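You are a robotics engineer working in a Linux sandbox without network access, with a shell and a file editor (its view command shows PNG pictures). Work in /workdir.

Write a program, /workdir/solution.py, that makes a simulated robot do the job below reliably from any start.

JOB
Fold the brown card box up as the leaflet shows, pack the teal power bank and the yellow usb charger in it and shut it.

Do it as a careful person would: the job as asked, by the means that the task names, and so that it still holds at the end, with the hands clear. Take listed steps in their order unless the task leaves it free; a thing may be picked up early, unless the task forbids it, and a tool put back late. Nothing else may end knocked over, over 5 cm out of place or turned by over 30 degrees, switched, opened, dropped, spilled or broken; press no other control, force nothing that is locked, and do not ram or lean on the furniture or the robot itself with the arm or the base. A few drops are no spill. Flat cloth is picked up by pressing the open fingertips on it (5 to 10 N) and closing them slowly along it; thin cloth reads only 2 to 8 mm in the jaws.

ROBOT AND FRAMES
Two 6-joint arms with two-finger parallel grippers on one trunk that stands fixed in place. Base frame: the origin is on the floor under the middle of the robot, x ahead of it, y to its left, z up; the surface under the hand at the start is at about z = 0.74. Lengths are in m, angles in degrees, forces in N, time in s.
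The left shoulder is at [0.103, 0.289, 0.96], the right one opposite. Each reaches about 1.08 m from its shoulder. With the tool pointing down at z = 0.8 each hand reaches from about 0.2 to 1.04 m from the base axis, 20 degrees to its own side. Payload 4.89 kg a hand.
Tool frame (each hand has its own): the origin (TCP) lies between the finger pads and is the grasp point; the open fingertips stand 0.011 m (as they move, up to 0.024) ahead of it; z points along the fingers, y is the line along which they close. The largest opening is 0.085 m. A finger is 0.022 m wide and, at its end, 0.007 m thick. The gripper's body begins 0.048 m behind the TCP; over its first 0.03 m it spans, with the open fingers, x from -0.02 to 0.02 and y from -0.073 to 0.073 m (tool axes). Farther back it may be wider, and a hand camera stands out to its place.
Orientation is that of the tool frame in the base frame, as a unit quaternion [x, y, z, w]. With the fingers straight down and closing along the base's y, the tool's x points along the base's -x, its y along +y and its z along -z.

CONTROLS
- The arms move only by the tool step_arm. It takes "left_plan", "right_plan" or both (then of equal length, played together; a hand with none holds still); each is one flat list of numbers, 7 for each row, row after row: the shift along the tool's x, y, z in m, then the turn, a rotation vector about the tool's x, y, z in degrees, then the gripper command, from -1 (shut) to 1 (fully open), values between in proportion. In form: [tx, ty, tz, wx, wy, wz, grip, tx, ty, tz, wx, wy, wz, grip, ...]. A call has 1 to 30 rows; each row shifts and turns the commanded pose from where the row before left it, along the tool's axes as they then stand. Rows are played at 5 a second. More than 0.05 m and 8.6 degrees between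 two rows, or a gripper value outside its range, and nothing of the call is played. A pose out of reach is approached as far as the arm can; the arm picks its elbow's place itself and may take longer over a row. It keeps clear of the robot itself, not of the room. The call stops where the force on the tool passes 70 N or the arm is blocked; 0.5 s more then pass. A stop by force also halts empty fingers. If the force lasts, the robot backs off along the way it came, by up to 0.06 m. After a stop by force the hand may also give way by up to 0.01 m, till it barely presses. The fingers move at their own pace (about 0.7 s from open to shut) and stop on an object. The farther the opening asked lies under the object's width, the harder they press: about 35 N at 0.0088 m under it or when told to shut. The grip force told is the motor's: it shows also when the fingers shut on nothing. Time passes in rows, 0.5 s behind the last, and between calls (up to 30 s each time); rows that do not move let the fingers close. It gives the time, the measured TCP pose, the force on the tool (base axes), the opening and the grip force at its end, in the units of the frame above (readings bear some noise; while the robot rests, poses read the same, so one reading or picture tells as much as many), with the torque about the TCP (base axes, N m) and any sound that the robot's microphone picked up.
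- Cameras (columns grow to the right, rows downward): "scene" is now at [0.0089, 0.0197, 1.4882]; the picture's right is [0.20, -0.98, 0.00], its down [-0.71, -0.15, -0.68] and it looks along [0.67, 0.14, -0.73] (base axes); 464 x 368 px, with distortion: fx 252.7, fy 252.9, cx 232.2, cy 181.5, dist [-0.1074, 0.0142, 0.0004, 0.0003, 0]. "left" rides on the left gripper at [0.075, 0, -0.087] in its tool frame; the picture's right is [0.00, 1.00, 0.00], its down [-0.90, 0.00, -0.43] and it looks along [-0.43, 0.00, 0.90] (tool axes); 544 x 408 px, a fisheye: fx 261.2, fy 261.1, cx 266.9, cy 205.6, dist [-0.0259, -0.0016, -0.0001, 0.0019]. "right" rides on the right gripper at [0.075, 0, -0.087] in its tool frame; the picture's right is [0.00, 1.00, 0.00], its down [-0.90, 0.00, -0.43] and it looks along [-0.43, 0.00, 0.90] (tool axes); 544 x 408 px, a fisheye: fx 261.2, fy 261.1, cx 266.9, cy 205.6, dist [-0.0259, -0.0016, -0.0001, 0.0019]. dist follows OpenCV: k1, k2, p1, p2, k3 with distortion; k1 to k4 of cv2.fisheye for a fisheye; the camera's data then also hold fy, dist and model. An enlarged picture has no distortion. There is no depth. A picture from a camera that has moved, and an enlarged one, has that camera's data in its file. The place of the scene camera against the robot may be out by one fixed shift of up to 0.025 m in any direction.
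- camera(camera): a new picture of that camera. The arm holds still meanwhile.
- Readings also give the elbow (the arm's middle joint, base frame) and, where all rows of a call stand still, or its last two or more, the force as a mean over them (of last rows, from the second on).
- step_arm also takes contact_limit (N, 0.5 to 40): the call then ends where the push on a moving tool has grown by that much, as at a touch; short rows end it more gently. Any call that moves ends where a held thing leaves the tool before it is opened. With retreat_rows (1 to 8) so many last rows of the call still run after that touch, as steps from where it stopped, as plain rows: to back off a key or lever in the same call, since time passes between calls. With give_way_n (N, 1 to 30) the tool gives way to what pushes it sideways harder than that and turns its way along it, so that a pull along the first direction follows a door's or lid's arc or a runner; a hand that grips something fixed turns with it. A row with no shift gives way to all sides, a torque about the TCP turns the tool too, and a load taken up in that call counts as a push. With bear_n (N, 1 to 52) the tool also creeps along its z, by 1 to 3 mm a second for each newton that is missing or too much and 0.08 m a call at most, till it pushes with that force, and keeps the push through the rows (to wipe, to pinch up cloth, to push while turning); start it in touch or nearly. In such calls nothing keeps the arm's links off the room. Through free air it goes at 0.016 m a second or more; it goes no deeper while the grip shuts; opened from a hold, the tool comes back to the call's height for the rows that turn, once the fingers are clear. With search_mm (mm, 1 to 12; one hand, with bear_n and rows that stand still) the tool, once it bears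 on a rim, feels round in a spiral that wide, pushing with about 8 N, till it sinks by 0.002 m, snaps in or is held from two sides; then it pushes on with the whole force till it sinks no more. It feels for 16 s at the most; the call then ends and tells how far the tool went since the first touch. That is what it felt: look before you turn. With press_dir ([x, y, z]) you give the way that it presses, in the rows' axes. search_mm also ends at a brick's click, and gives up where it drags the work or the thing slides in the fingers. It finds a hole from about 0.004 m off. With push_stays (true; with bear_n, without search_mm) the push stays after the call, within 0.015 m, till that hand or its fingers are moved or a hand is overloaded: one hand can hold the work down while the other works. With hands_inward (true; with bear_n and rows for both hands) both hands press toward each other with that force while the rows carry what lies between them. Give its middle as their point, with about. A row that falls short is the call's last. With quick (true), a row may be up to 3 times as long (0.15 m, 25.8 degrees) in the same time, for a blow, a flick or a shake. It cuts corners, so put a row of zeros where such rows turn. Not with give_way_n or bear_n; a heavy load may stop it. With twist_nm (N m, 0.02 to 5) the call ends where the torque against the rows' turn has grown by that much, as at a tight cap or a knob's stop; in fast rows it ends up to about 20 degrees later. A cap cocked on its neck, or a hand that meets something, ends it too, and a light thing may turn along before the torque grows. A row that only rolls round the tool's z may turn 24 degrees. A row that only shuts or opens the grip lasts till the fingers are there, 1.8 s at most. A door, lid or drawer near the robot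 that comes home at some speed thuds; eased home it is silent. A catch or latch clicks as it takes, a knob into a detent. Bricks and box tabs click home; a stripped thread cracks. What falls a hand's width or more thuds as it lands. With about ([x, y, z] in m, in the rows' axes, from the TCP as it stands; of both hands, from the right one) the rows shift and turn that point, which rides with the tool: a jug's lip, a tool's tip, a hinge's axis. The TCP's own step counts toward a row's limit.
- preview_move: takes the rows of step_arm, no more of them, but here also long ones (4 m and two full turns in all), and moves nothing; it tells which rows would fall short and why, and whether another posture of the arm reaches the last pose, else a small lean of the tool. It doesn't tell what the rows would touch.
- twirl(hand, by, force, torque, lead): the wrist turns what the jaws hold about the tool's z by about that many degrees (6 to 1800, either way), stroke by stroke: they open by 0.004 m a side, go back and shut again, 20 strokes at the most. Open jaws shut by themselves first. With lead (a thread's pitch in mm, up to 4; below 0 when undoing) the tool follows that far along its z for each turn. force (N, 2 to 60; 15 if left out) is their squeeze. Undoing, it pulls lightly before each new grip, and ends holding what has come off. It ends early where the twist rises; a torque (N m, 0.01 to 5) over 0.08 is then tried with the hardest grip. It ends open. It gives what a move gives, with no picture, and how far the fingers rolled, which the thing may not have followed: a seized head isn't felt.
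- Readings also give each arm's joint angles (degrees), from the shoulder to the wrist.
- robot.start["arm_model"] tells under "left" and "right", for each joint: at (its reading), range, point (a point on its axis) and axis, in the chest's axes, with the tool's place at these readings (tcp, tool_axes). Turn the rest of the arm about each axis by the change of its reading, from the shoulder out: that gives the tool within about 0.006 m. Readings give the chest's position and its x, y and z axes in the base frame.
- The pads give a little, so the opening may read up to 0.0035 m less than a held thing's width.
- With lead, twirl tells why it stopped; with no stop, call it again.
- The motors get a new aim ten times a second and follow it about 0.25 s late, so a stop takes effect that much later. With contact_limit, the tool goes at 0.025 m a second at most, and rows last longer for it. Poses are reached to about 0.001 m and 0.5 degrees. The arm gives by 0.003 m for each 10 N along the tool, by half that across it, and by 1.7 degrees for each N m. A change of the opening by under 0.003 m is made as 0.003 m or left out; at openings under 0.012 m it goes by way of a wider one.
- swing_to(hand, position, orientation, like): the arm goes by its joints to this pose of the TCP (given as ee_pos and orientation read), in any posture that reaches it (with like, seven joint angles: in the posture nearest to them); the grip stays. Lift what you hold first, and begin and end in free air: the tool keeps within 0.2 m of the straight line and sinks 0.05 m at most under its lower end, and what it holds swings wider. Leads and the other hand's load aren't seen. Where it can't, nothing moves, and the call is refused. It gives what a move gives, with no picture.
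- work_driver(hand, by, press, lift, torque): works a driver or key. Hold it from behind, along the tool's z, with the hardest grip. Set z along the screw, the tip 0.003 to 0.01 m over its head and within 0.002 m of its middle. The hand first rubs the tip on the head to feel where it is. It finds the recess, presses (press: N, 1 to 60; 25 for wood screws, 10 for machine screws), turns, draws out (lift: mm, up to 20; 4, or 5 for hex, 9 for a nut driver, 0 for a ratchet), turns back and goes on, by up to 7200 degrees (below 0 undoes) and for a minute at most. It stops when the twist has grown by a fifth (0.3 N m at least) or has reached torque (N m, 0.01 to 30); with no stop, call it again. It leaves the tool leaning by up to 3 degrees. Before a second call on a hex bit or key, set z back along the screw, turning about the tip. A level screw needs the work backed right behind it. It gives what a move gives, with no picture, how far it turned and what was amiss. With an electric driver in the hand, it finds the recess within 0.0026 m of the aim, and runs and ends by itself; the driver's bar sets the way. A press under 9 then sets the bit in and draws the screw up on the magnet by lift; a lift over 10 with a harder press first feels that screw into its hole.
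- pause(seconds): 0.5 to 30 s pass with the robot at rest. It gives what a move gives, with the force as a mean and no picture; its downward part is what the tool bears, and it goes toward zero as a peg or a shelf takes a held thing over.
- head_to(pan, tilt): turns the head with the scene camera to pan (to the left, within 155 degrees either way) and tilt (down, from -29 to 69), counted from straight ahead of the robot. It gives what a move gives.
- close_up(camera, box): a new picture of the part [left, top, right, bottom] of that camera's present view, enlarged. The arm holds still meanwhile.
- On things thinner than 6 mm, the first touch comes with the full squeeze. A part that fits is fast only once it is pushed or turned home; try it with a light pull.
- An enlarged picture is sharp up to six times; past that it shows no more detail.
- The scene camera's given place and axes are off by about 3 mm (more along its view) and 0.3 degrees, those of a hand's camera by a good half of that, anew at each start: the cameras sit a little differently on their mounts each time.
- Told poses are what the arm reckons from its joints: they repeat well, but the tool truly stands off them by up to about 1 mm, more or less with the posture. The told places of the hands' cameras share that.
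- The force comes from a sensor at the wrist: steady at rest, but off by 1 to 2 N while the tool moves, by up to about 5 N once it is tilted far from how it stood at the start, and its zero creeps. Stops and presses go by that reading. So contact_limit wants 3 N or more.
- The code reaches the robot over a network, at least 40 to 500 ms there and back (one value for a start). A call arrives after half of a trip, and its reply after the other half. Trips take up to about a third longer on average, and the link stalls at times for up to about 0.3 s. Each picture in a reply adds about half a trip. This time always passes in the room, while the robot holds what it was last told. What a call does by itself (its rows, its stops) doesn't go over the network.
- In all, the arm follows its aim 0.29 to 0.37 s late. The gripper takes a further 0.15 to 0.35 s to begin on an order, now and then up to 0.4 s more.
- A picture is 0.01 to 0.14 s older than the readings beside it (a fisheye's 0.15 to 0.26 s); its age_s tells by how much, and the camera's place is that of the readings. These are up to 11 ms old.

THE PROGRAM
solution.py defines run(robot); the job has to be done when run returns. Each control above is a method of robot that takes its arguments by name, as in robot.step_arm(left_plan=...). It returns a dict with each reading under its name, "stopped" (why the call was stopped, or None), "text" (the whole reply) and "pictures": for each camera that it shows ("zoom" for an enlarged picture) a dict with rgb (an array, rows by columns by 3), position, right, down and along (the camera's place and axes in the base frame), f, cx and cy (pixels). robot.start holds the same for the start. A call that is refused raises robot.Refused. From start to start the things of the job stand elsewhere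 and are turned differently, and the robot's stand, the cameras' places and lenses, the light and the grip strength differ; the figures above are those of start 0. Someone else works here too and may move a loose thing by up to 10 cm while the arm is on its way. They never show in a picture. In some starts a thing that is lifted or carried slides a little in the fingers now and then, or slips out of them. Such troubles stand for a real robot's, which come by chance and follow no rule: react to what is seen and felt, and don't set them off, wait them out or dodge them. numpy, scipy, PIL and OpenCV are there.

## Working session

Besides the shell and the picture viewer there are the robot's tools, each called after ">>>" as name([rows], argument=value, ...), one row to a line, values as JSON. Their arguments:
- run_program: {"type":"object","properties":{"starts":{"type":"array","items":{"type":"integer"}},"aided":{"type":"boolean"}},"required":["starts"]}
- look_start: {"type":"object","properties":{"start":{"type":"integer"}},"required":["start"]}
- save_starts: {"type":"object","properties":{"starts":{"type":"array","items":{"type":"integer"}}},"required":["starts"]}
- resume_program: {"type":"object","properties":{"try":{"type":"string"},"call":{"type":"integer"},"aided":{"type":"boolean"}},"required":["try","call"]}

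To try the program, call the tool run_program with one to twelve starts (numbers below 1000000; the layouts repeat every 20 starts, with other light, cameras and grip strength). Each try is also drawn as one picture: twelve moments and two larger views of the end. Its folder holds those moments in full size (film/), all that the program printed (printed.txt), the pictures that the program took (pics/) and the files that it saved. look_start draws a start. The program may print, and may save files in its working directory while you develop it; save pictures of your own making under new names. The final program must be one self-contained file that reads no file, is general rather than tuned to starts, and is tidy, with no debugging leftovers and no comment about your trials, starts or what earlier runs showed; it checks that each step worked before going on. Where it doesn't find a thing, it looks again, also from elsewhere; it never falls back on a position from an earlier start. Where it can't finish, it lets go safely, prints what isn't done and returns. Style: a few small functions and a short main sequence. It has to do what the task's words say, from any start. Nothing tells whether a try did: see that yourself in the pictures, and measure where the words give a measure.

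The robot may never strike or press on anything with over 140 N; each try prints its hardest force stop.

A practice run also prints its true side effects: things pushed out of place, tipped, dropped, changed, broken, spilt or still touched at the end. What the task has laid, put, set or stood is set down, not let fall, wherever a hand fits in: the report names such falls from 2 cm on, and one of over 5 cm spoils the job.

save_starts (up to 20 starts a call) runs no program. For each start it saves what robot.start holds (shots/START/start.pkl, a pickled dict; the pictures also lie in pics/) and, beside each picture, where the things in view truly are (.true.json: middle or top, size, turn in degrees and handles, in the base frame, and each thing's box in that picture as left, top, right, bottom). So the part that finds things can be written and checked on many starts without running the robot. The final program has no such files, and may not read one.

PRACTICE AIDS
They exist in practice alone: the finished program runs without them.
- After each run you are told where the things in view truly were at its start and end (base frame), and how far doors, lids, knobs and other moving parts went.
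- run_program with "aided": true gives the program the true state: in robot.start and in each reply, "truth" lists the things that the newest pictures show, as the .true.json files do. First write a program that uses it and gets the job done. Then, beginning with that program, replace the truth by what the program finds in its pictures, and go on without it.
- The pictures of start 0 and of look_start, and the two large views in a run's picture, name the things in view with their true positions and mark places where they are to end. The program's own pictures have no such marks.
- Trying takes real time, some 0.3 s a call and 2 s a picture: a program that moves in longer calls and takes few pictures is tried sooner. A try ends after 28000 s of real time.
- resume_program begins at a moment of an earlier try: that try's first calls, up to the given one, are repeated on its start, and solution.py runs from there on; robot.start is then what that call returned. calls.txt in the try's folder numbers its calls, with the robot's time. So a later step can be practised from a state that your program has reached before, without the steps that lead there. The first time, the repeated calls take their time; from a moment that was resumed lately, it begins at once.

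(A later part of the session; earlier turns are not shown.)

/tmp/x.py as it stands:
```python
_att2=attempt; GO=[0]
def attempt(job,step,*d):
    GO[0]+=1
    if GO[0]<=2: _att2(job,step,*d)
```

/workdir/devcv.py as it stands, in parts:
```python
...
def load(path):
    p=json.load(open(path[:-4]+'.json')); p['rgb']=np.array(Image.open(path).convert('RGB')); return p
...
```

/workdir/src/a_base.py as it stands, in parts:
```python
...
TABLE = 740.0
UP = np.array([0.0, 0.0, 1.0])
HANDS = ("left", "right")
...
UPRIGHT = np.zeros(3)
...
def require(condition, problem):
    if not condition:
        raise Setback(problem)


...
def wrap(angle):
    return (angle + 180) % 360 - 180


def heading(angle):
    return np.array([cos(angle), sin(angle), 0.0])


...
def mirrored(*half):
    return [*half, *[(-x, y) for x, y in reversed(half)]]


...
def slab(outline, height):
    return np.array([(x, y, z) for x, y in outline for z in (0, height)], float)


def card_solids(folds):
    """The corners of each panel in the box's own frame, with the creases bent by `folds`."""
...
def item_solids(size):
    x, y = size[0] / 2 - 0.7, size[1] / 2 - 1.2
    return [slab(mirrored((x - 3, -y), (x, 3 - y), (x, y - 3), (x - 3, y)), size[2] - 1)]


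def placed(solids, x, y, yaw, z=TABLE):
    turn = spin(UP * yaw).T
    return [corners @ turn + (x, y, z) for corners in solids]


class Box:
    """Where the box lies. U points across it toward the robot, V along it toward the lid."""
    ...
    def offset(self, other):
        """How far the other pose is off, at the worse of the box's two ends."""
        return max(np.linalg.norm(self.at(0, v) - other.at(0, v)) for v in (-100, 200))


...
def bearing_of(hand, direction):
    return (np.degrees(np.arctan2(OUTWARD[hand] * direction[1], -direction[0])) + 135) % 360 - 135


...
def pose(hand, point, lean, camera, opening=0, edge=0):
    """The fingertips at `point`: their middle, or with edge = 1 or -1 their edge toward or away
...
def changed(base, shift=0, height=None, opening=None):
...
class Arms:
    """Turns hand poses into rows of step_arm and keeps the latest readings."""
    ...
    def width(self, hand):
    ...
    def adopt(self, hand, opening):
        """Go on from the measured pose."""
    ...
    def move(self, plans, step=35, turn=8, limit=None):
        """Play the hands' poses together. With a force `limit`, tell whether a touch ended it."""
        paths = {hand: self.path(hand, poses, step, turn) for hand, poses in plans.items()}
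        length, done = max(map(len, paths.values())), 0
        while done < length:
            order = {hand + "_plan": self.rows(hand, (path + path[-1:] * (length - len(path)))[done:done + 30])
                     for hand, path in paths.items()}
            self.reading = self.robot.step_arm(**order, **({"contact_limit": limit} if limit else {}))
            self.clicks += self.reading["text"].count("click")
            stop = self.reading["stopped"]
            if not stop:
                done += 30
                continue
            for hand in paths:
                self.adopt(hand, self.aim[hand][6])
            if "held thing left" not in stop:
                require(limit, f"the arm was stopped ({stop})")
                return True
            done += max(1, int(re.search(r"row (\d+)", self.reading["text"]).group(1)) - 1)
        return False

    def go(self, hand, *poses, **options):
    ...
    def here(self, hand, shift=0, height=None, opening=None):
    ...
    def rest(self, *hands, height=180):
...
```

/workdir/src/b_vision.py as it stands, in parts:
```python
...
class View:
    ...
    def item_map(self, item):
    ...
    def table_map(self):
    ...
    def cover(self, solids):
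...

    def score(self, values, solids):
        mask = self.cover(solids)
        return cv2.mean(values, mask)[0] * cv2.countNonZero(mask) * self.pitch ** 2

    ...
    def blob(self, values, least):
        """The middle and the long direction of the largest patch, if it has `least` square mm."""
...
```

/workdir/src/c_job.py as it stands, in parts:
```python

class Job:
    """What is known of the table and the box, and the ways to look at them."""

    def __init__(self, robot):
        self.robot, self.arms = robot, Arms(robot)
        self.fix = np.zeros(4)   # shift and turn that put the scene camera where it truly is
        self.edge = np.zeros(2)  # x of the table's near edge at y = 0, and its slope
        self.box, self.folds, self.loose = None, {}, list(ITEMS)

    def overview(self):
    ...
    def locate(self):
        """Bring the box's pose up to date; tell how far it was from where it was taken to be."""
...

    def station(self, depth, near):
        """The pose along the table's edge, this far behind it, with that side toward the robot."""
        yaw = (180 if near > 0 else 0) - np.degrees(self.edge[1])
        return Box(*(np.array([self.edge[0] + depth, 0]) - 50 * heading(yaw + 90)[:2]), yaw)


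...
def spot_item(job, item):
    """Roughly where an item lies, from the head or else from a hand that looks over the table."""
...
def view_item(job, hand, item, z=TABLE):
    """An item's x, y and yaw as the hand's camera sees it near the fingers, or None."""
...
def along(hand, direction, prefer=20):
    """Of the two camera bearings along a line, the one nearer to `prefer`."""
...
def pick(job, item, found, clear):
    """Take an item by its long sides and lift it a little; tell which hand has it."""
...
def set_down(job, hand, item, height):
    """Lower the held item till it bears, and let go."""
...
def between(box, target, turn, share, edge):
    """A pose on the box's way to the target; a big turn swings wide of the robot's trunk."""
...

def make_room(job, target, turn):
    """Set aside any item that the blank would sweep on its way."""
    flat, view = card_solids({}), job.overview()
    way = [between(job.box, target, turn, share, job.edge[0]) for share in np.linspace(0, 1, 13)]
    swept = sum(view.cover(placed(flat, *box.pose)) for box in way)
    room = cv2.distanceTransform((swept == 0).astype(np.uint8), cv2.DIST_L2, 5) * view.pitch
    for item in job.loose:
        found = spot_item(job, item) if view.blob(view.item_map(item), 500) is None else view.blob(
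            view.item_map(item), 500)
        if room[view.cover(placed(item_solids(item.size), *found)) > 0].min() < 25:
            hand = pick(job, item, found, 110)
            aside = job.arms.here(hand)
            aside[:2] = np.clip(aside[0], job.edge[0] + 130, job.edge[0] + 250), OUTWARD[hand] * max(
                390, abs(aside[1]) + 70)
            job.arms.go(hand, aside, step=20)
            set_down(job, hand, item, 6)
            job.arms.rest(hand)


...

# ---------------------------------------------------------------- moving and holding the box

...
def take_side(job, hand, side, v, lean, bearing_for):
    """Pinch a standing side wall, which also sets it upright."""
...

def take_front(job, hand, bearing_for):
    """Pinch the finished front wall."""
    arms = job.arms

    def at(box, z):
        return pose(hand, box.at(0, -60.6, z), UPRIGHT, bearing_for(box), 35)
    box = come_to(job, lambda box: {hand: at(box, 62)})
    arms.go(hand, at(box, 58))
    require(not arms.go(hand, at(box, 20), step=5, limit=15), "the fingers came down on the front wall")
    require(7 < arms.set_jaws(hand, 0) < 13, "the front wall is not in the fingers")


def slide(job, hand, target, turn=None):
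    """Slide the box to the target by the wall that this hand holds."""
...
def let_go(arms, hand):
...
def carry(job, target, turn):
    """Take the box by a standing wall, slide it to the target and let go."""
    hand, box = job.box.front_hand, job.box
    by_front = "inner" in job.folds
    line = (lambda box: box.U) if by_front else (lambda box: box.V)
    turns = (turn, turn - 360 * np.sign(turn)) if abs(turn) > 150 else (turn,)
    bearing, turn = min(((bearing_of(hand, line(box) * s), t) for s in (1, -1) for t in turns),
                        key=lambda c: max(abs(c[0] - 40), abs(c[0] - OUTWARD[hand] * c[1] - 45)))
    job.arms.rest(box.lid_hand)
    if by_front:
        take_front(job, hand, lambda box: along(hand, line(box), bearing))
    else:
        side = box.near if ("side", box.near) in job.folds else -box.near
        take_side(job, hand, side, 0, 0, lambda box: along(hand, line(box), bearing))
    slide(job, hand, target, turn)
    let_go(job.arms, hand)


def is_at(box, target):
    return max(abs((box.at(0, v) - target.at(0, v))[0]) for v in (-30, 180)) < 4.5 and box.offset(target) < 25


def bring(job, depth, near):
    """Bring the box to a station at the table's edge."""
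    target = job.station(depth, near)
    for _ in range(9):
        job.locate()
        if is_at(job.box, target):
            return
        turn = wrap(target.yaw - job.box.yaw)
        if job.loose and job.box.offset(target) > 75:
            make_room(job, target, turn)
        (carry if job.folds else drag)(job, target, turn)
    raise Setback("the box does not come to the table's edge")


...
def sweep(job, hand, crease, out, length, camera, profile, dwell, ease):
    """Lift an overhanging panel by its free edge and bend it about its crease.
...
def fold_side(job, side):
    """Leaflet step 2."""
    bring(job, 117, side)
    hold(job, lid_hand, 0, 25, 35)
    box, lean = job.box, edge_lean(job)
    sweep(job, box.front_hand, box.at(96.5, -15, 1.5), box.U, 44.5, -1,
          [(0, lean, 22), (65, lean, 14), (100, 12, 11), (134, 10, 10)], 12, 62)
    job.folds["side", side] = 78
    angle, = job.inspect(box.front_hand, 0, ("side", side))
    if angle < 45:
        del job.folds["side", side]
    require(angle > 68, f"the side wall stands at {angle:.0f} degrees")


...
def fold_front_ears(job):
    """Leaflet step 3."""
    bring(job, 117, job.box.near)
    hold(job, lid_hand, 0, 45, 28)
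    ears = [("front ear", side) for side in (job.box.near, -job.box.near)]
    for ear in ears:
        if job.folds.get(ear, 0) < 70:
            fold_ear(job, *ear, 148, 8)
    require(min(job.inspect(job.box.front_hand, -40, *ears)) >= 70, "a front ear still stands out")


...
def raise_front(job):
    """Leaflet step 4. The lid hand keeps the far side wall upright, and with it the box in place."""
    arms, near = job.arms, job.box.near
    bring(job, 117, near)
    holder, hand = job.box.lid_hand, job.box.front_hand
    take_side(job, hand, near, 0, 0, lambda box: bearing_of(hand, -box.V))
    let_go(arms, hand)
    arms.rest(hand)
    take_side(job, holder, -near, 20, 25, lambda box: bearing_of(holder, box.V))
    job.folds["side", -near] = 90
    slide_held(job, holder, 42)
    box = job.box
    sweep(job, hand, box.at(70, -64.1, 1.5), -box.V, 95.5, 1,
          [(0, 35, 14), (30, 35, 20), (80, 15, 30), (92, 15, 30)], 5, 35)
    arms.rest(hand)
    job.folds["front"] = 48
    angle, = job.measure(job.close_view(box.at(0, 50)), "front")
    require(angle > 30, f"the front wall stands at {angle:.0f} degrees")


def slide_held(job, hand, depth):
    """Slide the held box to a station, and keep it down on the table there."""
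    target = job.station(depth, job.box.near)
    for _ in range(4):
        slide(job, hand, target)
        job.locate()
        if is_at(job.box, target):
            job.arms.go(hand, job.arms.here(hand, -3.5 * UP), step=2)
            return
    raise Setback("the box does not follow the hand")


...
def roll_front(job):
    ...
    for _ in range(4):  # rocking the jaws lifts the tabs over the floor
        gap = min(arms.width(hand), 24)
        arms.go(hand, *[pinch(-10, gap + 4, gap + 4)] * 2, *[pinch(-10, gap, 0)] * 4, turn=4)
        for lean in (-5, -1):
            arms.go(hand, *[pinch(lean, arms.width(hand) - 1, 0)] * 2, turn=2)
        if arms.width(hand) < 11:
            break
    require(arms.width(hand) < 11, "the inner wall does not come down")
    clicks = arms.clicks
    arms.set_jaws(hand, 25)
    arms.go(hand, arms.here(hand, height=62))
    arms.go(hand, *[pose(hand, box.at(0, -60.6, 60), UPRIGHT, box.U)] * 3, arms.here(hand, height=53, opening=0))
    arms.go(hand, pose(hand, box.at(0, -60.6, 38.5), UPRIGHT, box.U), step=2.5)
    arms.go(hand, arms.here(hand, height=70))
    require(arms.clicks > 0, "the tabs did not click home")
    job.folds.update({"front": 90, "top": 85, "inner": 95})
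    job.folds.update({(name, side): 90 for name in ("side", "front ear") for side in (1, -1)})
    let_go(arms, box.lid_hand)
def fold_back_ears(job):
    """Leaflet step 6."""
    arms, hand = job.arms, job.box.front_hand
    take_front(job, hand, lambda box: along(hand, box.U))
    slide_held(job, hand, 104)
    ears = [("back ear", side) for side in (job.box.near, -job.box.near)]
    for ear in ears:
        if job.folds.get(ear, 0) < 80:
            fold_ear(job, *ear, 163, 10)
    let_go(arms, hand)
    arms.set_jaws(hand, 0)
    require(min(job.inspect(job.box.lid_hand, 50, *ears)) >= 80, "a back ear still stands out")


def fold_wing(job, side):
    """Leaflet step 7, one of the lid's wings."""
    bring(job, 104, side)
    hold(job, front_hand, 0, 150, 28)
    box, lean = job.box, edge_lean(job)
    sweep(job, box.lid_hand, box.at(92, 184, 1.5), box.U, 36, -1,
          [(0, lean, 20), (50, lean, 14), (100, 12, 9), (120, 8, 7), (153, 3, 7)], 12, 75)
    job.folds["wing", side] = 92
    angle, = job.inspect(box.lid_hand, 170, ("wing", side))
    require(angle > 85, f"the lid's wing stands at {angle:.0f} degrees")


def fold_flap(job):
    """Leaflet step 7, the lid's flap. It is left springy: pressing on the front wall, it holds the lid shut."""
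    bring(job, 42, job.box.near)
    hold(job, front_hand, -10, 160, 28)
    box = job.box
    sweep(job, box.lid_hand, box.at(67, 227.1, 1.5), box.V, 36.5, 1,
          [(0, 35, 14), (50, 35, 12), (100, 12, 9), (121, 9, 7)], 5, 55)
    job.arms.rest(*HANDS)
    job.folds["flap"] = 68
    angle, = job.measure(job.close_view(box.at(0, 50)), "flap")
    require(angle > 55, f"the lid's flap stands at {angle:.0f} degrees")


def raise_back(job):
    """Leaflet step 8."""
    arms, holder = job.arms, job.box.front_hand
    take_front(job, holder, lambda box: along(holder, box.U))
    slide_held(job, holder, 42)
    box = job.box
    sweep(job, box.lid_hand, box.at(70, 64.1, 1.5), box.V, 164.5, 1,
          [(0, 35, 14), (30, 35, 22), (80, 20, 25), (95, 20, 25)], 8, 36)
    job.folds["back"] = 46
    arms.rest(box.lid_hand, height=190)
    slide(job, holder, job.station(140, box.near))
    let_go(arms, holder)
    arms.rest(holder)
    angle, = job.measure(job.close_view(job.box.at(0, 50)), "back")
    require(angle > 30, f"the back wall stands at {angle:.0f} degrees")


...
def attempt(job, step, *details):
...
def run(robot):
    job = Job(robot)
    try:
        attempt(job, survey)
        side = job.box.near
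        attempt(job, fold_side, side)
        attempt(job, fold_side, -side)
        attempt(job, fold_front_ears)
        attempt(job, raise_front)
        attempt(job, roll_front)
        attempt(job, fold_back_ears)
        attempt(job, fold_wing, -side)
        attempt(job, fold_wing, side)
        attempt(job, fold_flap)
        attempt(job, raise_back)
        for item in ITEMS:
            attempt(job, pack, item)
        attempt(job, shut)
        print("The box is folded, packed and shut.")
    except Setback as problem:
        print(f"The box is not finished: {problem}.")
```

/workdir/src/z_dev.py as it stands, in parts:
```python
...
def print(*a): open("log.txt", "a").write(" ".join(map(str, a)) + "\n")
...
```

```bash
cd /workdir && sed -n 335,350p src/c_job.py; sed -n 100,131p runs/029_start8/full.txt | cut -c1-260; sed -n 118,128p runs/029_start8/calls.txt | cut -c1-400; python3 - <<'E'
import pickle
d=pickle.load(open('shots/8/start.pkl','rb'))
print(d.keys())
import json
print(json.dumps(d['arm_model'],indent=None)[:3000])
E
```

```text
    before = job.box
    box = come_to(job, lambda box: {hand_of(box): at(box, 60)})
    require(box.offset(before) < 8, "the box has been moved")
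    hand = hand_of(box)
    job.arms.go(hand, at(box, 14), step=15)
    job.arms.go(hand, at(box, -4.5), step=4)
    require(job.arms.force(hand)[2] > 8, "the holding hand does not bear on the card")


def front_hand(box):
    return box.front_hand


def lid_hand(box):
    return box.lid_hand

[100] step_arm [394. -49.   0.] lfe=87 ls=78 rfe=84 rs=73 [394.3  -1.6 768.5][-2.3  0.4 21.9]0.0 [ 479.8 -135.2  831.5][ 0.1  0.8 -0.6]0.0
[101] step_arm [393. -49.   0.] lfe=87 ls=78 rfe=84 rs=73 [448.7 340.5 942.3][-0.5 -1.   0.2]0.0 [ 480.3 -135.1  831.2][ 0.8  1.2 -0.4]0.0
[102] step_arm [393. -49.   0.] lfe=87 ls=78 rfe=84 rs=73 [448.7 340.4 942.2][-0.2 -0.9  0.3]0.0 [456.8 -87.3 942.8][1.  0.7 0.5]0.0
[103] pause [393. -49.   0.] lfe=87 ls=78 rfe=84 rs=73 [448.7 340.4 942.3][-0.3 -1.1  0.3]0.0 [456.8 -87.4 942.7][1.  0.7 0.3]0.0
[104] camera [393. -49.   0.] lfe=87 ls=78 rfe=84 rs=73 
[105] close_up [393. -49.   0.] lfe=87 ls=78 rfe=84 rs=73 
[106] step_arm [393. -49.   0.] lfe=87 ls=78 rfe=84 rs=73 [448.7 340.4 942.2][-0.3 -0.9  0.2]0.0 [292.4 -49.2 823.4][-0.4  0.9  1.5]40.3
[107] close_up [393. -49.   0.] lfe=87 ls=78 rfe=84 rs=73 
[108] step_arm [393. -49.   0.] lfe=87 ls=78 rfe=84 rs=73 [448.7 340.4 942.2][ 0.  -1.1 -0.1]0.0 [292.3 -49.3 819.5][0.4 0.8 0.5]40.3
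[109] step_arm [393. -49.   0.] lfe=87 ls=78 rfe=84 rs=73 [448.7 340.4 942.2][ 0.  -1.1  0.1]0.0 [292.3 -49.3 778.1][0.6 0.6 0.9]40.3
[110] step_arm [395. -49.   0.] lfe=87 ls=90 rfe=84 rs=73 [448.7 340.4 942.2][-0.4 -1.4  0. ]0.0 [298.3 -49.5 779.7][0.3 1.1 0.3]2.9
[111] step_arm [395. -49.   0.] lfe=87 ls=80 rfe=84 rs=73 [448.7 340.4 942.2][-0.2 -1.1  0.4]0.0 [298.3 -49.3 778.4][1.  0.8 0.2]37.7
[112] step_arm [395. -49.   0.] lfe=87 ls=80 rfe=84 rs=73 [448.7 340.3 942.2][-0.2 -1.1  0.3]0.0 [298.4 -49.9 871.1][0.9 0.7 0.6]37.7
[113] step_arm [395. -49.   0.] lfe=87 ls=80 rfe=84 rs=73 [448.7 340.4 942.2][ 0.1 -0.7  0.4]0.0 [ 450.  -340.4  943.6][0.8 1.4 1.4]0.0
[114] step_arm [395. -49.   0.] lfe=87 ls=80 rfe=84 rs=73 [497.1 -19.4 821.6][-0.8 -0.9  0.7]40.0 [ 450.  -340.2  943.7][0.6 1.2 1.4]0.0
[115] close_up [395. -49.   0.] lfe=87 ls=80 rfe=84 rs=73 
[116] step_arm [395. -49.   0.] lfe=87 ls=80 rfe=84 rs=73 [498.  -17.2 817.6][-0.6 -1.   1. ]40.0 [ 450.  -340.2  943.6][0.6 1.5 1.3]0.0
[117] step_arm [395. -49.   0.] lfe=87 ls=80 rfe=84 rs=73 [499.2 -17.7 776.8][-0.7 -0.7  0.7]40.0 [ 450.  -340.2  943.6][0.5 1.2 1.2]0.0
[118] step_arm [396. -49.   0.] lfe=87 ls=79 rfe=84 rs=90 [492.  -17.5 778.4][-1.  -0.5  1.7]2.9 [ 449.9 -340.2  943.6][0.7 1.2 1.4]0.0
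[119] step_arm [317. -51.   0.] lfe=87 ls=79 rfe=84 rs=90 [413.5 -20.5 778.3][-0.2 -0.9  1. ]2.9 [ 449.9 -340.2  943.6][0.6 1.  1.5]0.0
[120] close_up [317. -51.   0.] lfe=87 ls=79 rfe=84 rs=90 
[121] step_arm [317. -52.   0.] lfe=87 ls=79 rfe=84 rs=90 [413.7 -20.7 778.3][-1.8 -0.7 10.9]2.9 [ 449.8 -340.2  943.7][0.7 1.3 1.5]0.0
[122] step_arm [317. -52.   0.] lfe=87 ls=79 rfe=84 rs=90 [413.8 -20.6 778.2][-2.  -0.1 11. ]2.9 [ 281.4 -280.4  881.4][1.4 0.6 1.9]0.0
[123] step_arm [317. -52.   0.] lfe=87 ls=79 rfe=84 rs=90 [413.8 -20.6 778.2][-1.7 -1.3 10.1]2.9 [ 281.2 -265.7  854.5][1.6 0.6 3. ]0.0
[124] step_arm [317. -52.   0.] lfe=87 ls=79 rfe=84 rs=90 [413.8 -20.7 778.2][-1.2 -0.7 10. ]2.9 [ 281.  -265.5  854.5][1.5 0.5 2.8]0.0
[125] step_arm [317. -52.   0.] lfe=87 ls=79 rfe=84 rs=90 [413.8 -20.7 778.2][-1.4 -0.6  9.8]2.9 [ 281.8 -261.9  854.6][0.8 0.9 2. ]0.0
[126] pause [317. -52.   0.] lfe=87 ls=79 rfe=84 rs=90 [413.9 -20.7 778.1][-1.5 -0.7 10.6]2.9 [ 281.7 -261.7  854.6][0.8 0.6 1.8]0.0
[127] step_arm [317. -52.   0.] lfe=87 ls=79 rfe=84 rs=90 [413.9 -20.7 778.1][-1.4 -1.4  9.7]2.9 [ 281.7 -261.7  854.6][0.9 0.9 1.9]0.0
[128] step_arm [317. -52.   0.] lfe=87 ls=79 rfe=84 rs=90 [413.9 -20.7 778.1][-1.4 -1.3  9.6]2.9 [ 279.6 -281.3  866. ][1.3 1.3 2.3]0.0
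[129] step_arm [317. -52.   0.] lfe=87 ls=79 rfe=84 rs=90 [414.  -20.8 778.1][-1.8 -1.3 10.7]2.9 [ 469.4 -429.2  991.4][0.4 1.3 0.5]0.0
[130] close_up [317. -52.   0.] lfe=87 ls=79 rfe=84 rs=90 
[131] step_arm [317. -51.   0.] lfe=87 ls=79 rfe=84 rs=78 [413.9 -20.7 778.1][-0.5 -1.7  0.7]22.9 [ 469.4 -429.3  991.4][0.4 1.1 0.5]0.0
118 297.3 s step_arm
119 299.4 s step_arm
120 299.6 s close_up
121 301.1 s step_arm
122 305.0 s step_arm
123 306.5 s step_arm
124 307.6 s step_arm
125 308.7 s step_arm
126 314.4 s pause
127 315.7 s step_arm
128 316.8 s step_arm
dict_keys(['stopped', 'text', 'time_s', 'left_ee_pos', 'left_orientation', 'left_wrist_force', 'left_wrist_torque', 'left_grip_width', 'left_finger_force', 'left_joint angles', 'left_elbow', 'right_ee_pos', 'right_orientation', 'right_wrist_force', 'right_wrist_torque', 'right_grip_width', 'right_finger_force', 'right_joint angles', 'right_elbow', 'chest position', 'chest axes', 'head pan, tilt', 'pictures', 'arm_model'])
{"left": {"at": [-0.64, -1.73, 0.0, 109.24, 107.51, 90.0, -0.63], "range": [[-170.0, 170.0], [-95.0, 112.0], [0.0, 0.0], [2.0, 164.0], [-66.0, 273.0], [-170.0, 170.0], [-175.0, 175.0]], "point": [[0.06, 0.42, 0.0], [0.0616, 0.282, 0.0], [0.0616, 0.282, 0.0], [0.0473, 0.4129, 0.4248], [0.4211, 0.4171, 0.3068], [0.4225, 0.2901, 0.3068], [0.5225, 0.2912, 0.2068]], "axis": [[0.0, 0.0, -1.0], [-0.0112, 0.9999, 0.0], [0.0, 0.0, 0.0], [-0.0112, 0.9999, 0.0], [0.0112, -0.9999, 0.0], [0.9999, 0.0112, 0.0], [0.0, 0.0001, 1.0]], "slides": [false, false, false, false, false, false, false], "tcp": [0.5225, 0.2912, 0.0648], "tool_axes": [[-1.0, -0.0002, 0.0], [-0.0002, 1.0, -0.0001], [0.0, -0.0001, -1.0]]}, "right": {"at": [9.89, 13.28, 0.0, 97.48, 110.75, 89.93, 9.91], "range": [[-170.0, 170.0], [-95.0, 112.0], [0.0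, 0.0], [2.0, 164.0], [-66.0, 273.0], [-170.0, 170.0], [-175.0, 175.0]], "point": [[0.06, -0.42, 0.0], [0.0363, -0.2841, 0.0], [0.0363, -0.2841, 0.0], [0.155, -0.3963, 0.4136], [0.5161, -0.3333, 0.2746], [0.4943, -0.2082, 0.2746], [0.5927, -0.1909, 0.1746]], "axis": [[0.0, 0.0, 1.0], [-0.1718, 0.9851, 0.0], [0.0, 0.0, 0.0], [-0.1718, 0.9851, 0.0], [0.1718, -0.9851, 0.0], [-0.9851, -0.1718, 0.0002], [-0.0004, 0.0011, -1.0]], "slides": [false, false, false, false, false, false, false], "tcp": [0.5927, -0.1908, 0.0326], "tool_axes": [[-1.0, 0.0003, 0.0004], [0.0003, 1.0, 0.0011], [-0.0004, 0.0011, -1.0]]}}
```

```bash
cd /workdir && cat > /tmp/probe.py <<'E'
def run(robot):
    arms = Arms(robot); arms.rest(*HANDS)
    def ok(hand, goal):
        aim, tool = arms.aim[hand], arms.tool[hand]
        path = list(np.linspace(aim, changed(goal, height=110), 8)[1:]) + list(np.linspace(changed(goal, height=110), goal, 4)[1:])
        rows = arms.rows(hand, path)
        arms.aim[hand], arms.tool[hand] = aim, tool
        r = robot.preview_move(**{hand + "_plan": rows})
        return r["text"]
    first = True
    for out in (35, 25):
      for away in (0, 8, 15):
        print("out", out, "away", away)
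        for x in (240, 252, 270, 290):
            line = ""
            for y in (-330, -280, -230, -180, -130, -80, -30, 20):
                t = ok("right", pose("right", np.array([x, y, 730.]), np.array([away, -out, 0.]), np.array([0, -1., 0])))
                if first or (x, y, away, out) == (290, -30, 15, 35): print(t); first = False
                m = re.findall(r"short by ([\d.]+) m", t)
                line += f"{max(map(float, m)) * 1000 if m else 0:4.0f}"
            print(x, line)
E
./mk /tmp/probe.py
```

```text
(no output)
```

>>> run_program(starts=[8])

```text
start 8: the program ran to its end; ended at 49 s after 194 calls; force stops 0; side effects: none; picture: runs/030_start8/film.png
truly, at the start (base frame, m): brown card box middle [0.512, 0.03, 0.741], turned 146.0 degrees; teal power bank middle [0.478, 0.313, 0.751], turned -130.0 degrees; brown card box inside top [0.511, 0.028, 0.743], turned 146.0 degrees; yellow usb charger middle [0.595, -0.276, 0.751], turned -169.0 degrees; brown card box left back ear middle [0.562, -0.108, 0.741], turned to 0.0 degrees (shut 90.0, open 0.0); brown card box left lid wing middle [0.506, -0.173, 0.741], turned to 0.0 degrees (shut 90.0, open 0.0); brown card box left side middle [0.61, -0.037, 0.741], turned to 0.0 degrees (shut 90.0, open 0.0); brown card box right front ear middle [0.463, 0.17, 0.741], turned to -0.0 degrees (shut 90.0, open 0.0); leaflet middle [0.85, -0.102, 0.873], turned -86.0 degrees; brown card box lid middle [0.418, -0.11, 0.741], turned to -0.0 degrees (shut 90.0, open 0.0); brown card box back wall middle [0.463, -0.042, 0.741], turned to -0.0 degrees (shut 90.0, open 0.0); brown card box inner wall middle [0.589, 0.144, 0.741], turned to 0.0 degrees (shut 90.0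, open 0.0); brown card box lid flap middle [0.375, -0.174, 0.741], turned to 0.0 degrees (shut 90.0, open 0.0); brown card box wall top middle [0.574, 0.123, 0.741], turned to -0.0 degrees (shut 90.0, open 0.0); brown card box front wall middle [0.56, 0.102, 0.741], turned to -0.0 degrees (shut 90.0, open 0.0); brown card box left front ear middle [0.66, 0.037, 0.741], turned to -0.0 degrees (shut 90.0, open 0.0)
truly, at the end (base frame, m): brown card box middle [0.512, 0.03, 0.741], turned 146.0 degrees; teal power bank middle [0.478, 0.313, 0.751], turned -130.0 degrees; brown card box inside top [0.511, 0.028, 0.743], turned 146.0 degrees; yellow usb charger middle [0.595, -0.276, 0.751], turned -169.0 degrees; brown card box right front ear middle [0.463, 0.17, 0.741], turned to -0.0 degrees (shut 90.0, open 0.0); brown card box left lid wing middle [0.506, -0.173, 0.741], turned to 0.0 degrees (shut 90.0, open 0.0); brown card box lid flap middle [0.375, -0.174, 0.741], turned to 0.0 degrees (shut 90.0, open 0.0); brown card box lid middle [0.418, -0.11, 0.741], turned to -0.0 degrees (shut 90.0, open 0.0); brown card box inner wall middle [0.589, 0.144, 0.741], turned to 0.0 degrees (shut 90.0, open 0.0); brown card box right side middle [0.413, 0.096, 0.741], turned to 0.0 degrees (shut 90.0, open 0.0); brown card box wall top middle [0.574, 0.123, 0.741], turned to -0.0 degrees (shut 90.0, open 0.0); brown card box left back ear middle [0.562, -0.108, 0.741], turned to 0.0 degrees (shut 90.0, open 0.0); brown card box front wall middle [0.56, 0.102, 0.741], turned to -0.0 degrees (shut 90.0, open 0.0); brown card box back wall middle [0.463, -0.042, 0.741], turned to -0.0 degrees (shut 90.0, open 0.0); brown card box right lid wing middle [0.326, -0.052,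 0.741], turned to 0.0 degrees (shut 90.0, open 0.0); brown card box right back ear middle [0.365, 0.024, 0.741], turned to 0.0 degrees (shut 90.0, open 0.0)
truly, parts that move: brown card box left back ear turns from 90 (shut) to 0 (open) degrees: 0 at the start, 0 to 0 on the way, 0 at the end; brown card box left lid wing turns from 90 (shut) to 0 (open) degrees: 0 at the start, 0 to 0 on the way, 0 at the end; brown card box left side turns from 90 (shut) to 0 (open) degrees: 0 at the start, 0 to 0 on the way, 0 at the end; brown card box right front ear turns from 90 (shut) to 0 (open) degrees: -0 at the start, -0 to -0 on the way, -0 at the end; brown card box lid turns from 90 (shut) to 0 (open) degrees: -0 at the start, -0 to -0 on the way, -0 at the end; brown card box back wall turns from 90 (shut) to 0 (open) degrees: -0 at the start, -0 to -0 on the way, -0 at the end; brown card box inner wall turns from 90 (shut) to 0 (open) degrees: 0 at the start, 0 to 0 on the way, 0 at the end; brown card box lid flap turns from 90 (shut) to 0 (open) degrees: 0 at the start, 0 to 0 on the way, 0 at the end
```

```bash
cd /workdir && cat runs/030_start8/log.txt | cut -c1-400
```

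```text
out 35 away 0
right hand would fall short: row 6, 7, 8, 9, 10 (row 6: the arm would meet the robot's body; short by 0.025 m and 11.0 degrees; no clear posture reaches the last pose from here; it does with the tool turned by [-11.0, 9.0, 6.0] degrees about the base axes)
240   25  18  36  25  24  31   0   0
252   15   9  22  17  14   9   0   0
270   28  22  39   4  38  11   0   0
290    9  13  24  26   4   0   0   0
out 35 away 8
240    9   3  18  25  18   0   0   0
252   28  23  13  13  40   0   0   0
270    9   4  30  33   4   0   0   0
290    0  31  41   0   0   0   0   0
out 35 away 15
240   24  19  19  18   0   0   0   0
252   10   6  43  33   0   0   0   0
270    0   0   0   0   0   0   0   0
every row is in reach
290    0   0   0   0   0   0   0   0
out 25 away 0
240   16   6  11  41  19   0   0   0
252    6  25  39  34  41   0   0   0
270   20   7  28  18  43   0   0   0
290   43  11  10  31   0   0   0   0
out 25 away 8
240   30  21  10  38   8   0   0   0
252   20   8  38  23   0   0   0   0
270   13  19  16   8   0   0   0   0
290   24  31   4   0   0   0   0   0
out 25 away 15
240   14   4   4   0   0   0   0   0
252   26  33  21   0   0   0   0   0
270    0   0   0   0   0   0   0   0
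290    0   0   0   0   0   0   0   0
```

```bash
cd /workdir && python3 - <<'E'
import json,glob
xe=[424,448,430,312,324,492,386,275,276,430,420,316,336,384,330,324,376,324,336,386]
for s in range(20):
    T={}
    for f in glob.glob(f'shots/{s}/pics/*.true.json')+glob.glob(f'shots/{s}/*.true.json'):
        d=json.load(open(f))
        for t in (d if isinstance(d,list) else d.get('things',d)):
            T[t['name']]=t
    o=f"{s:2d} xe {xe[s]} "
    for n in ('brown card box','teal power bank','yellow usb charger','leaflet'):
        t=T.get(n)
        o+= "   -" if t is None else f"| {t['centre'][0]*1000-xe[s]:4.0f} {t['centre'][1]*1000:5.0f} {t['yaw']:5.0f} "
    print(o)
E
```

```text
 0 xe 424 |  244   129   164 |  174   372     9 |  210  -203    85    -
 1 xe 448 |  240    -2    29 |  149   351   120 |  247  -321   -83    -
 2 xe 430 |  166    50   176 |  152   302   -12 |   67  -273    12    -
 3 xe 312 |  179    21  -167 |  337   286   117 |  198  -295   -13 |  521    36   -88 
 4 xe 324 |  201   151  -164 |  217   381   -98 |  353  -184    34    -
 5 xe 492 |  246   -66   168 |  249   231  -123 |  156  -419  -143    -
 6 xe 386 |  198    99   -32 |  269   490    95 |   90  -265   167    -
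 7 xe 275 |  266   -61    58 |  214   300   134 |  123  -309   118    -
 8 xe 276 |  236    30   146 |  202   313  -130 |  319  -276  -169 |  574  -102   -86 
 9 xe 430 |  216  -103  -142 |  118   226  -135 |  115  -323    -7    -
10 xe 420 |  136    30  -175 |  110   348  -126 |  366  -233   -98    -
11 xe 316 |  226  -112     2 |  165   274     1 |  138  -372     1    -
12 xe 336 |  158    55   171 |  302   386   130 |  325  -121  -116    -
13 xe 384 |  168  -110  -173 |  267   219    81 |  177  -462   -32    -
14 xe 330 |  169  -193   -21 |  299   332   148 |  288  -399   -46 |  541   -22   -76 
15 xe 324 |  187   -44  -154 |  228   273   -31 |   61  -285   128 |  490   -97   -93 
16 xe 376 |  202   -30  -150 |  206   349   -92 |  322  -340   137    -
17 xe 324 |  156   123    -5 |   87   444   -37 |  232  -165    50    -
18 xe 336 |  102   -57   -97 |  183   305   136 |  301  -293   -25    -
19 xe 386 |  236   -24   150 |  253   211   138 |  130  -361  -138    -
```

```bash
cd /workdir && python3 - <<'E'
import re
p='src/a_base.py'; s=open(p).read()
s=s.replace('''            stop = self.reading["stopped"]
            if not stop:
                done += 30
                continue
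            for hand in paths:
                self.adopt(hand, self.aim[hand][6])
''','''            stop, short = self.reading["stopped"], "out of reach" in self.reading["text"]
            if not stop and not short:
                done += 30
                continue
            for hand in paths:
                self.adopt(hand, self.aim[hand][6])
            require(not short, "the arm does not reach there")
''')
open(p,'w').write(s)

p='src/c_job.py'; s=open(p).read()
s=s.replace('''
class Job:''','''
# Places for the box along the table's edge: how far behind the edge its middle line lies, and which
# point of that line faces the robot. Each keeps the working wrist clear of the shoulders.
FOR_SIDES, FOR_FRONT, FOR_EARS = (117, 25), (42, -130), (104, 60)
FOR_WINGS, FOR_LID, FOR_PACKING = (104, 150), (42, 235), (115, 50)
WORK_AREA = mirrored((425, -50), (425, 190), (230, 290), (60, 405))  # y, and depth behind the edge


class Job:''',1)
s=s.replace('''    def station(self, depth, near):
        """The pose along the table's edge, this far behind it, with that side toward the robot."""
        yaw = (180 if near > 0 else 0) - np.degrees(self.edge[1])
        return Box(*(np.array([self.edge[0] + depth, 0]) - 50 * heading(yaw + 90)[:2]), yaw)
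''','''    def station(self, place, near):
        """The box's pose at one of its places, with that side toward the robot."""
        yaw = (180 if near > 0 else 0) - np.degrees(self.edge[1])
        return Box(*(np.array([self.edge[0] + place[0], 0]) - place[1] * heading(yaw + 90)[:2]), yaw)
''')
a=s.index('def make_room'); b=s.index('# ---------------------------------------------------------------- moving and holding')
s=s[:a]+'''def make_room(job):
    """Set aside any item that lies where the box will be moved."""
    arms, target = job.arms, job.station(FOR_SIDES, job.box.near)
    way = [between(job.box, target, wrap(target.yaw - job.box.yaw), share, job.edge[0])
           for share in np.linspace(0, 1, 13 if not job.folds else 0)]
    shapes = [slab([(job.edge[0] + depth, y) for y, depth in WORK_AREA], 0) + TABLE * UP]
    shapes += [solid for box in way for solid in placed(card_solids({}), *box.pose)]
    view = job.overview()
    for item in job.loose:
        values, room = view.item_map(item), view.distance_from(view.cover(shapes) > 0)
        patch = view.blob(values, 500)
        if patch is None or room[view.cover(placed(item_solids(item.size), *patch)) > 0].min() > 12:
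            continue
        bare = (view.table_map() > 0.5) | (view.distance_from(values > 0) < 25) | ~view.lit
        free = (room > item.size[0] / 2 + 35) & (view.distance_from(~bare) > item.size[0] / 2 + 15)
        spots = view.points[free & (view.points[..., 0] < job.edge[0] + 330)][:, :2]
        require(len(spots), f"there is no room to set the {item.name} aside")
        hand = pick(job, item, patch, 110)
        aside = arms.here(hand)
        aside[:2] = spots[np.argmin(np.linalg.norm(spots - aside[:2], axis=1))]
        arms.go(hand, aside, step=20)
        set_down(job, hand, item, 6)
        arms.rest(hand)
        view = job.overview()


def pack(job, item):
    """Bring an item low around the box's far side and lay it on the box's floor, clear of the walls."""
    arms = job.arms
    arms.rest(*HANDS, height=190)
    job.locate()
    hand = pick(job, item, spot_item(job, item), 190)
    box, grip = job.box, arms.aim[hand]
    bearing = along(hand, box.U if item.across else box.V, (grip[5] + 20) / 2)
    behind = pose(hand, box.at(-195, 0, 18), UPRIGHT, bearing, grip[6])
    arms.go(hand, np.r_[behind[0], grip[1], behind[2:]], behind, changed(behind, height=62), step=25)
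    require(abs(arms.width(hand) - item.size[1]) < 5, f"the {item.name} slipped out of the fingers")
    job.locate()
    held = view_item(job, hand, item, TABLE + 56)
    slid = 0 if held is None else (held[:2] - arms.aim[hand][:2]) @ arms.tool[hand][1][:2, 0]
    goal = job.box.at(item.slot, 0, 62) - np.clip(slid, -35, 35) * arms.tool[hand][1][:, 0]
    bearing = along(hand, job.box.U if item.across else job.box.V, bearing)
    arms.go(hand, pose(hand, goal, UPRIGHT, bearing, grip[6]), step=25)
    set_down(job, hand, item, 9)
    found = view_item(job, hand, item, TABLE + 3)
    arms.rest(hand, height=190)
    require(found is not None, f"the {item.name} is not in the box")
    corners = placed(item_solids(item.size), *found)[0] - job.box.centre
    require(abs(corners @ job.box.U).max() < 87 and abs(corners @ job.box.V).max() < 48,
            f"the {item.name} lies in the lid's way")
    job.loose.remove(item)


'''+s[b:]
s=s.replace('''def take_front(job, hand, bearing_for):
    """Pinch the finished front wall."""
    arms = job.arms

    def at(box, z):
        return pose(hand, box.at(0, -60.6, z), UPRIGHT, bearing_for(box), 35)''','''def take_front(job, hand, bearing_for, lean=0):
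    """Pinch the finished front wall."""
    arms = job.arms

    def at(box, z):
        return pose(hand, box.at(0, -60.6, z), -box.U * lean, bearing_for(box), 35)''')
s=s.replace('''and box.offset(target) < 25


def bring(job, depth, near):
    """Bring the box to a station at the table's edge."""
    target = job.station(depth, near)''','''and box.offset(target) < 14


def bring(job, place, near):
    """Bring the box to one of its places at the table's edge."""
    target = job.station(place, near)''')
s=s.replace('''        turn = wrap(target.yaw - job.box.yaw)
        if job.loose and job.box.offset(target) > 75:
            make_room(job, target, turn)
        (carry if job.folds else drag)(job, target, turn)
''','''        (carry if job.folds else drag)(job, target, wrap(target.yaw - job.box.yaw))
''')
s=s.replace("bring(job, 117, side)","bring(job, FOR_SIDES, side)").replace("bring(job, 117, job.box.near)","bring(job, FOR_SIDES, job.box.near)")
s=s.replace('''    bring(job, 117, near)
    holder, hand = job.box.lid_hand, job.box.front_hand
    take_side(job, hand, near, 0, 0, lambda box: bearing_of(hand, -box.V))
    let_go(arms, hand)
    arms.rest(hand)
''','''    holder, hand = job.box.lid_hand, job.box.front_hand
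    if job.folds["side", near] < 80:
        take_side(job, hand, near, 0, 0, lambda box: bearing_of(hand, -box.V))
        let_go(arms, hand)
        job.folds["side", near] = 80
    arms.rest(hand)
''')
s=s.replace("slide_held(job, holder, 42)\n    box = job.box\n    sweep(job, hand,","slide_held(job, holder, FOR_FRONT)\n    box = job.box\n    sweep(job, hand,")
s=s.replace('''def slide_held(job, hand, depth):
    """Slide the held box to a station, and keep it down on the table there."""
    target = job.station(depth, job.box.near)
    for _ in range(4):
        slide(job, hand, target)
        job.locate()
''','''def slide_held(job, hand, place):
    """Slide the held box to one of its places, and keep it down on the table there."""
    target = job.station(place, job.box.near)
    for _ in range(4):
        slide(job, hand, target)
        require(job.arms.width(hand) > 1.5, "the wall slipped out of the fingers")
        job.locate()
''')
s=s.replace("slide_held(job, hand, 104)","slide_held(job, hand, FOR_EARS)").replace("bring(job, 104, side)","bring(job, FOR_WINGS, side)").replace("bring(job, 42, job.box.near)","bring(job, FOR_LID, job.box.near)")
s=s.replace('''    take_front(job, holder, lambda box: along(holder, box.U))
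    slide_held(job, holder, 42)''','''    take_front(job, holder, lambda box: along(holder, box.U), 12)
    slide_held(job, holder, FOR_LID)''').replace("job.station(140, box.near)","job.station(FOR_PACKING, box.near)")
s=s.replace('''        take_front(job, hand, lambda box: along(hand, line(box), bearing))''','''        take_front(job, hand, lambda box: along(hand, line(box), bearing), 12 if abs(turn) < 45 else 0)''')
s=s.replace("    clicks = arms.clicks\n","")
s=s.replace('''        attempt(job, fold_side, side)
''','''        attempt(job, make_room)
        attempt(job, fold_side, side)
''')
open(p,'w').write(s)

p='src/b_vision.py'; s=open(p).read()
s=s.replace('''    def score(self, values, solids):''','''    def distance_from(self, mask):
        return cv2.distanceTransform((~mask).astype(np.uint8), cv2.DIST_L2, 5) * self.pitch

    def score(self, values, solids):''')
open(p,'w').write(s)
E
python3 res.py 029_start8 raise_front
```

```text
resume 029_start8 call 104
```

>>> resume_program(try="029_start8", call=104, aided=true)

```text
start 8: the program ran to its end; ended at 314 s after 22 calls; force stops 0; side effects: none; picture: runs/031_start8/film.png
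truly, at the start (base frame, m): brown card box middle [0.512, 0.03, 0.741], turned 146.0 degrees; teal power bank middle [0.478, 0.313, 0.751], turned -130.0 degrees; brown card box inside top [0.511, 0.028, 0.743], turned 146.0 degrees; yellow usb charger middle [0.595, -0.276, 0.751], turned -169.0 degrees; brown card box left back ear middle [0.562, -0.108, 0.741], turned to 0.0 degrees (shut 90.0, open 0.0); brown card box left lid wing middle [0.506, -0.173, 0.741], turned to 0.0 degrees (shut 90.0, open 0.0); brown card box left side middle [0.61, -0.037, 0.741], turned to 0.0 degrees (shut 90.0, open 0.0); brown card box right front ear middle [0.463, 0.17, 0.741], turned to -0.0 degrees (shut 90.0, open 0.0); leaflet middle [0.85, -0.102, 0.873], turned -86.0 degrees; brown card box lid middle [0.418, -0.11, 0.741], turned to -0.0 degrees (shut 90.0, open 0.0); brown card box back wall middle [0.463, -0.042, 0.741], turned to -0.0 degrees (shut 90.0, open 0.0); brown card box inner wall middle [0.589, 0.144, 0.741], turned to 0.0 degrees (shut 90.0, open 0.0); brown card box lid flap middle [0.375, -0.174, 0.741], turned to 0.0 degrees (shut 90.0, open 0.0); brown card box wall top middle [0.574, 0.123, 0.741], turned to -0.0 degrees (shut 90.0, open 0.0); brown card box front wall middle [0.56, 0.102, 0.741], turned to -0.0 degrees (shut 90.0, open 0.0); brown card box left front ear middle [0.66, 0.037, 0.741], turned to -0.0 degrees (shut 90.0, open 0.0)
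truly, at the end (base frame, m): brown card box middle [0.319, 0.129, 0.742], turned 0.0 degrees; teal power bank middle [0.485, 0.369, 0.751], turned -169.0 degrees; brown card box inside top [0.319, 0.131, 0.743], turned 0.0 degrees; yellow usb charger middle [0.595, -0.276, 0.751], turned -169.0 degrees; brown card box right back ear middle [0.42, 0.215, 0.763], turned to 0.0 degrees (shut 90.0, open 0.0); brown card box right side middle [0.42, 0.129, 0.764], turned to 78.4 degrees (shut 90.0, open 0.0); brown card box right front ear middle [0.392, 0.065, 0.769], turned to 84.1 degrees (shut 90.0, open 0.0); brown card box back wall middle [0.319, 0.216, 0.742], turned to -0.0 degrees (shut 90.0, open 0.0); brown card box right lid wing middle [0.428, 0.3, 0.742], turned to 0.1 degrees (shut 90.0, open 0.0); brown card box inner wall middle [0.318, -0.009, 0.742], turned to 0.0 degrees (shut 90.0, open 0.0); brown card box wall top middle [0.319, 0.016, 0.742], turned to 0.1 degrees (shut 90.0, open 0.0); brown card box lid middle [0.319, 0.297, 0.742], turned to 0.0 degrees (shut 90.0, open 0.0); brown card box left front ear middle [0.246, 0.067, 0.769], turned to 86.8 degrees (shut 90.0, open 0.0); brown card box front wall middle [0.319, 0.042, 0.742], turned to 0.0 degrees (shut 90.0, open 0.0); brown card box left back ear middle [0.218, 0.216, 0.764], turned to 0.0 degrees (shut 90.0, open 0.0); brown card box left side middle [0.218, 0.129, 0.764], turned to 79.4 degrees (shut 90.0, open 0.0)
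truly, parts that move: brown card box left back ear turns from 90 (shut) to 0 (open) degrees: 0 at the start, 0 to 0.3 on the way, 0 at the end; brown card box left lid wing turns from 90 (shut) to 0 (open) degrees: 0 at the start, 0 to 0.1 on the way, 0.1 at the end; brown card box left side turns from 90 (shut) to 0 (open) degrees: 0 at the start, 0 to 133.6 on the way, 79.4 at the end; brown card box right front ear turns from 90 (shut) to 0 (open) degrees: -0 at the start, -0 to 142.3 on the way, 84.1 at the end; brown card box lid turns from 90 (shut) to 0 (open) degrees: -0 at the start, -0 to -0 on the way, 0 at the end; brown card box back wall turns from 90 (shut) to 0 (open) degrees: -0 at the start, -0 to 0.1 on the way, -0 at the end; brown card box inner wall turns from 90 (shut) to 0 (open) degrees: 0 at the start, 0 to 0 on the way, 0 at the end; brown card box lid flap turns from 90 (shut) to 0 (open) degrees: 0 at the start, 0 to 0.1 on the way, 0 at the end
```

```bash
cd /workdir && cat runs/031_start8/log.txt | cut -c1-300; cut -c1-220 runs/031_start8/full.txt | sed -n 4,16p
```

```text
   [105] lfe=87 ls=78 rfe=84 rs=73
[106] t=269 raise_front | [393. -49.   0.] 
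   [123] right hand out of reach, approached as far as the arm can: row 19 (row 19: the arm would meet the robot's body; short by 0.023 m and 0.0 degrees)
raise front: the arm does not reach there
   [126] right hand out of reach, approached as far as the arm can: row 2 (row 2: the arm would meet the robot's body; short by 0.007 m and 0.0 degrees)
The box is not finished: the arm does not reach there.
[126] t=314 end [319. 129.   0.] rs=78 | locate err mean [ 1.1 -0.1  0.2] sd [0.4 0.6 0.2]
[108] close_up [393. -49.   0.] lfe=87 ls=78 rfe=84 rs=73 
[109] step_arm [393. -49.   0.] lfe=87 ls=78 rfe=84 rs=73 [448.6 340.2 942.5][ 0.  -0.6  0.1]0.0 [291.9 -50.  819.8][-0.4  0.3  1.3]40.3
[110] step_arm [393. -49.   0.] lfe=87 ls=78 rfe=84 rs=73 [448.6 340.2 942.4][-0.2 -1.1  0.5]0.0 [292.  -49.6 777.9][0.4 0.8 1.4]40.3
[111] step_arm [395. -49.   0.] lfe=87 ls=90 rfe=84 rs=73 [448.6 340.2 942.5][ 0.  -0.8  0.3]0.0 [298.1 -49.4 780. ][0.3 0.8 1.1]2.9
[112] step_arm [395. -49.   0.] lfe=87 ls=80 rfe=84 rs=73 [448.6 340.2 942.4][-0.1 -1.   0.3]0.0 [298.3 -49.4 778.9][0.1 1.4 1.1]37.7
[113] step_arm [395. -49.   0.] lfe=87 ls=80 rfe=84 rs=73 [448.6 340.1 942.4][-0.5 -0.9  0.5]0.0 [297.8 -49.6 872. ][0.2 1.5 0.3]37.7
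[114] step_arm [395. -49.   0.] lfe=87 ls=80 rfe=84 rs=73 [448.6 340.2 942.5][ 0.  -1.   0.5]0.0 [ 450.3 -340.7  942.6][0.  0.7 1. ]0.0
[115] step_arm [395. -49.   0.] lfe=87 ls=80 rfe=84 rs=73 [498.6 -19.9 822.2][-0.3 -1.1  0.9]40.0 [ 450.2 -340.7  942.6][0.2 0.4 0.6]0.0
[116] close_up [395. -49.   0.] lfe=87 ls=80 rfe=84 rs=73 
[117] step_arm [395. -49.   0.] lfe=87 ls=80 rfe=84 rs=73 [499.8 -17.9 818.1][-1.1 -0.8  1.2]40.0 [ 450.2 -340.6  942.6][0.2 0.6 0.6]0.0
[118] step_arm [395. -49.   0.] lfe=87 ls=80 rfe=84 rs=73 [500.1 -17.9 778.1][-1.1 -0.3  1.6]40.0 [ 450.2 -340.7  942.6][0.  0.6 0.7]0.0
[119] step_arm [397. -49.   0.] lfe=87 ls=79 rfe=84 rs=90 [493.1 -18.  779.6][-0.5 -0.9  2. ]2.9 [ 450.2 -340.6  942.6][0.4 0.6 0.4]0.0
[120] step_arm [319. 129.   0.] lfe=87 ls=79 rfe=84 rs=90 [415.6 159.2 779.4][-0.5 -2.8  3.6]2.9 [ 450.1 -340.7  942.6][0.1 0.4 0.5]0.0
```

```bash
cd /workdir && cut -c1-220 runs/031_start8/full.txt | sed -n 17,30p
```

```text
[121] close_up [319. 129.   0.] lfe=87 ls=79 rfe=84 rs=90 
[122] step_arm [319. 129.   0.] lfe=87 ls=79 rfe=84 rs=90 [415.8 159.5 779.3][-4.5 -2.1 13.8]3.2 [ 449.9 -340.7  942.7][0.3 0.5 0.7]0.0
[123] step_arm [319. 129.   0.] lfe=87 ls=79 rfe=84 rs=90 [415.9 159.6 779.3][-2.3 -3.  13.5]3.2 [249.8 -90.  841. ][1.2 1.3 2.8]0.0
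[124] step_arm [319. 129.   0.] lfe=87 ls=79 rfe=84 rs=78 [415.7 159.7 779.3][-0.9 -1.3  0.7]22.9 [249.9 -90.1 841. ][1.3 1.4 2.9]0.0
[125] step_arm [319. 129.   0.] lfe=87 ls=79 rfe=84 rs=78 [415.5 176.7 811.5][-1.4 -1.5  0.5]22.9 [249.9 -90.  841. ][1.3 1.3 3. ]0.0
[126] step_arm [319. 129.   0.] lfe=87 ls=79 rfe=84 rs=78 [415.8 176.7 811.4][-1.2 -1.1  0.5]22.9 [249.9 -94.6 846.6][0.9 1.  2.8]0.0
```

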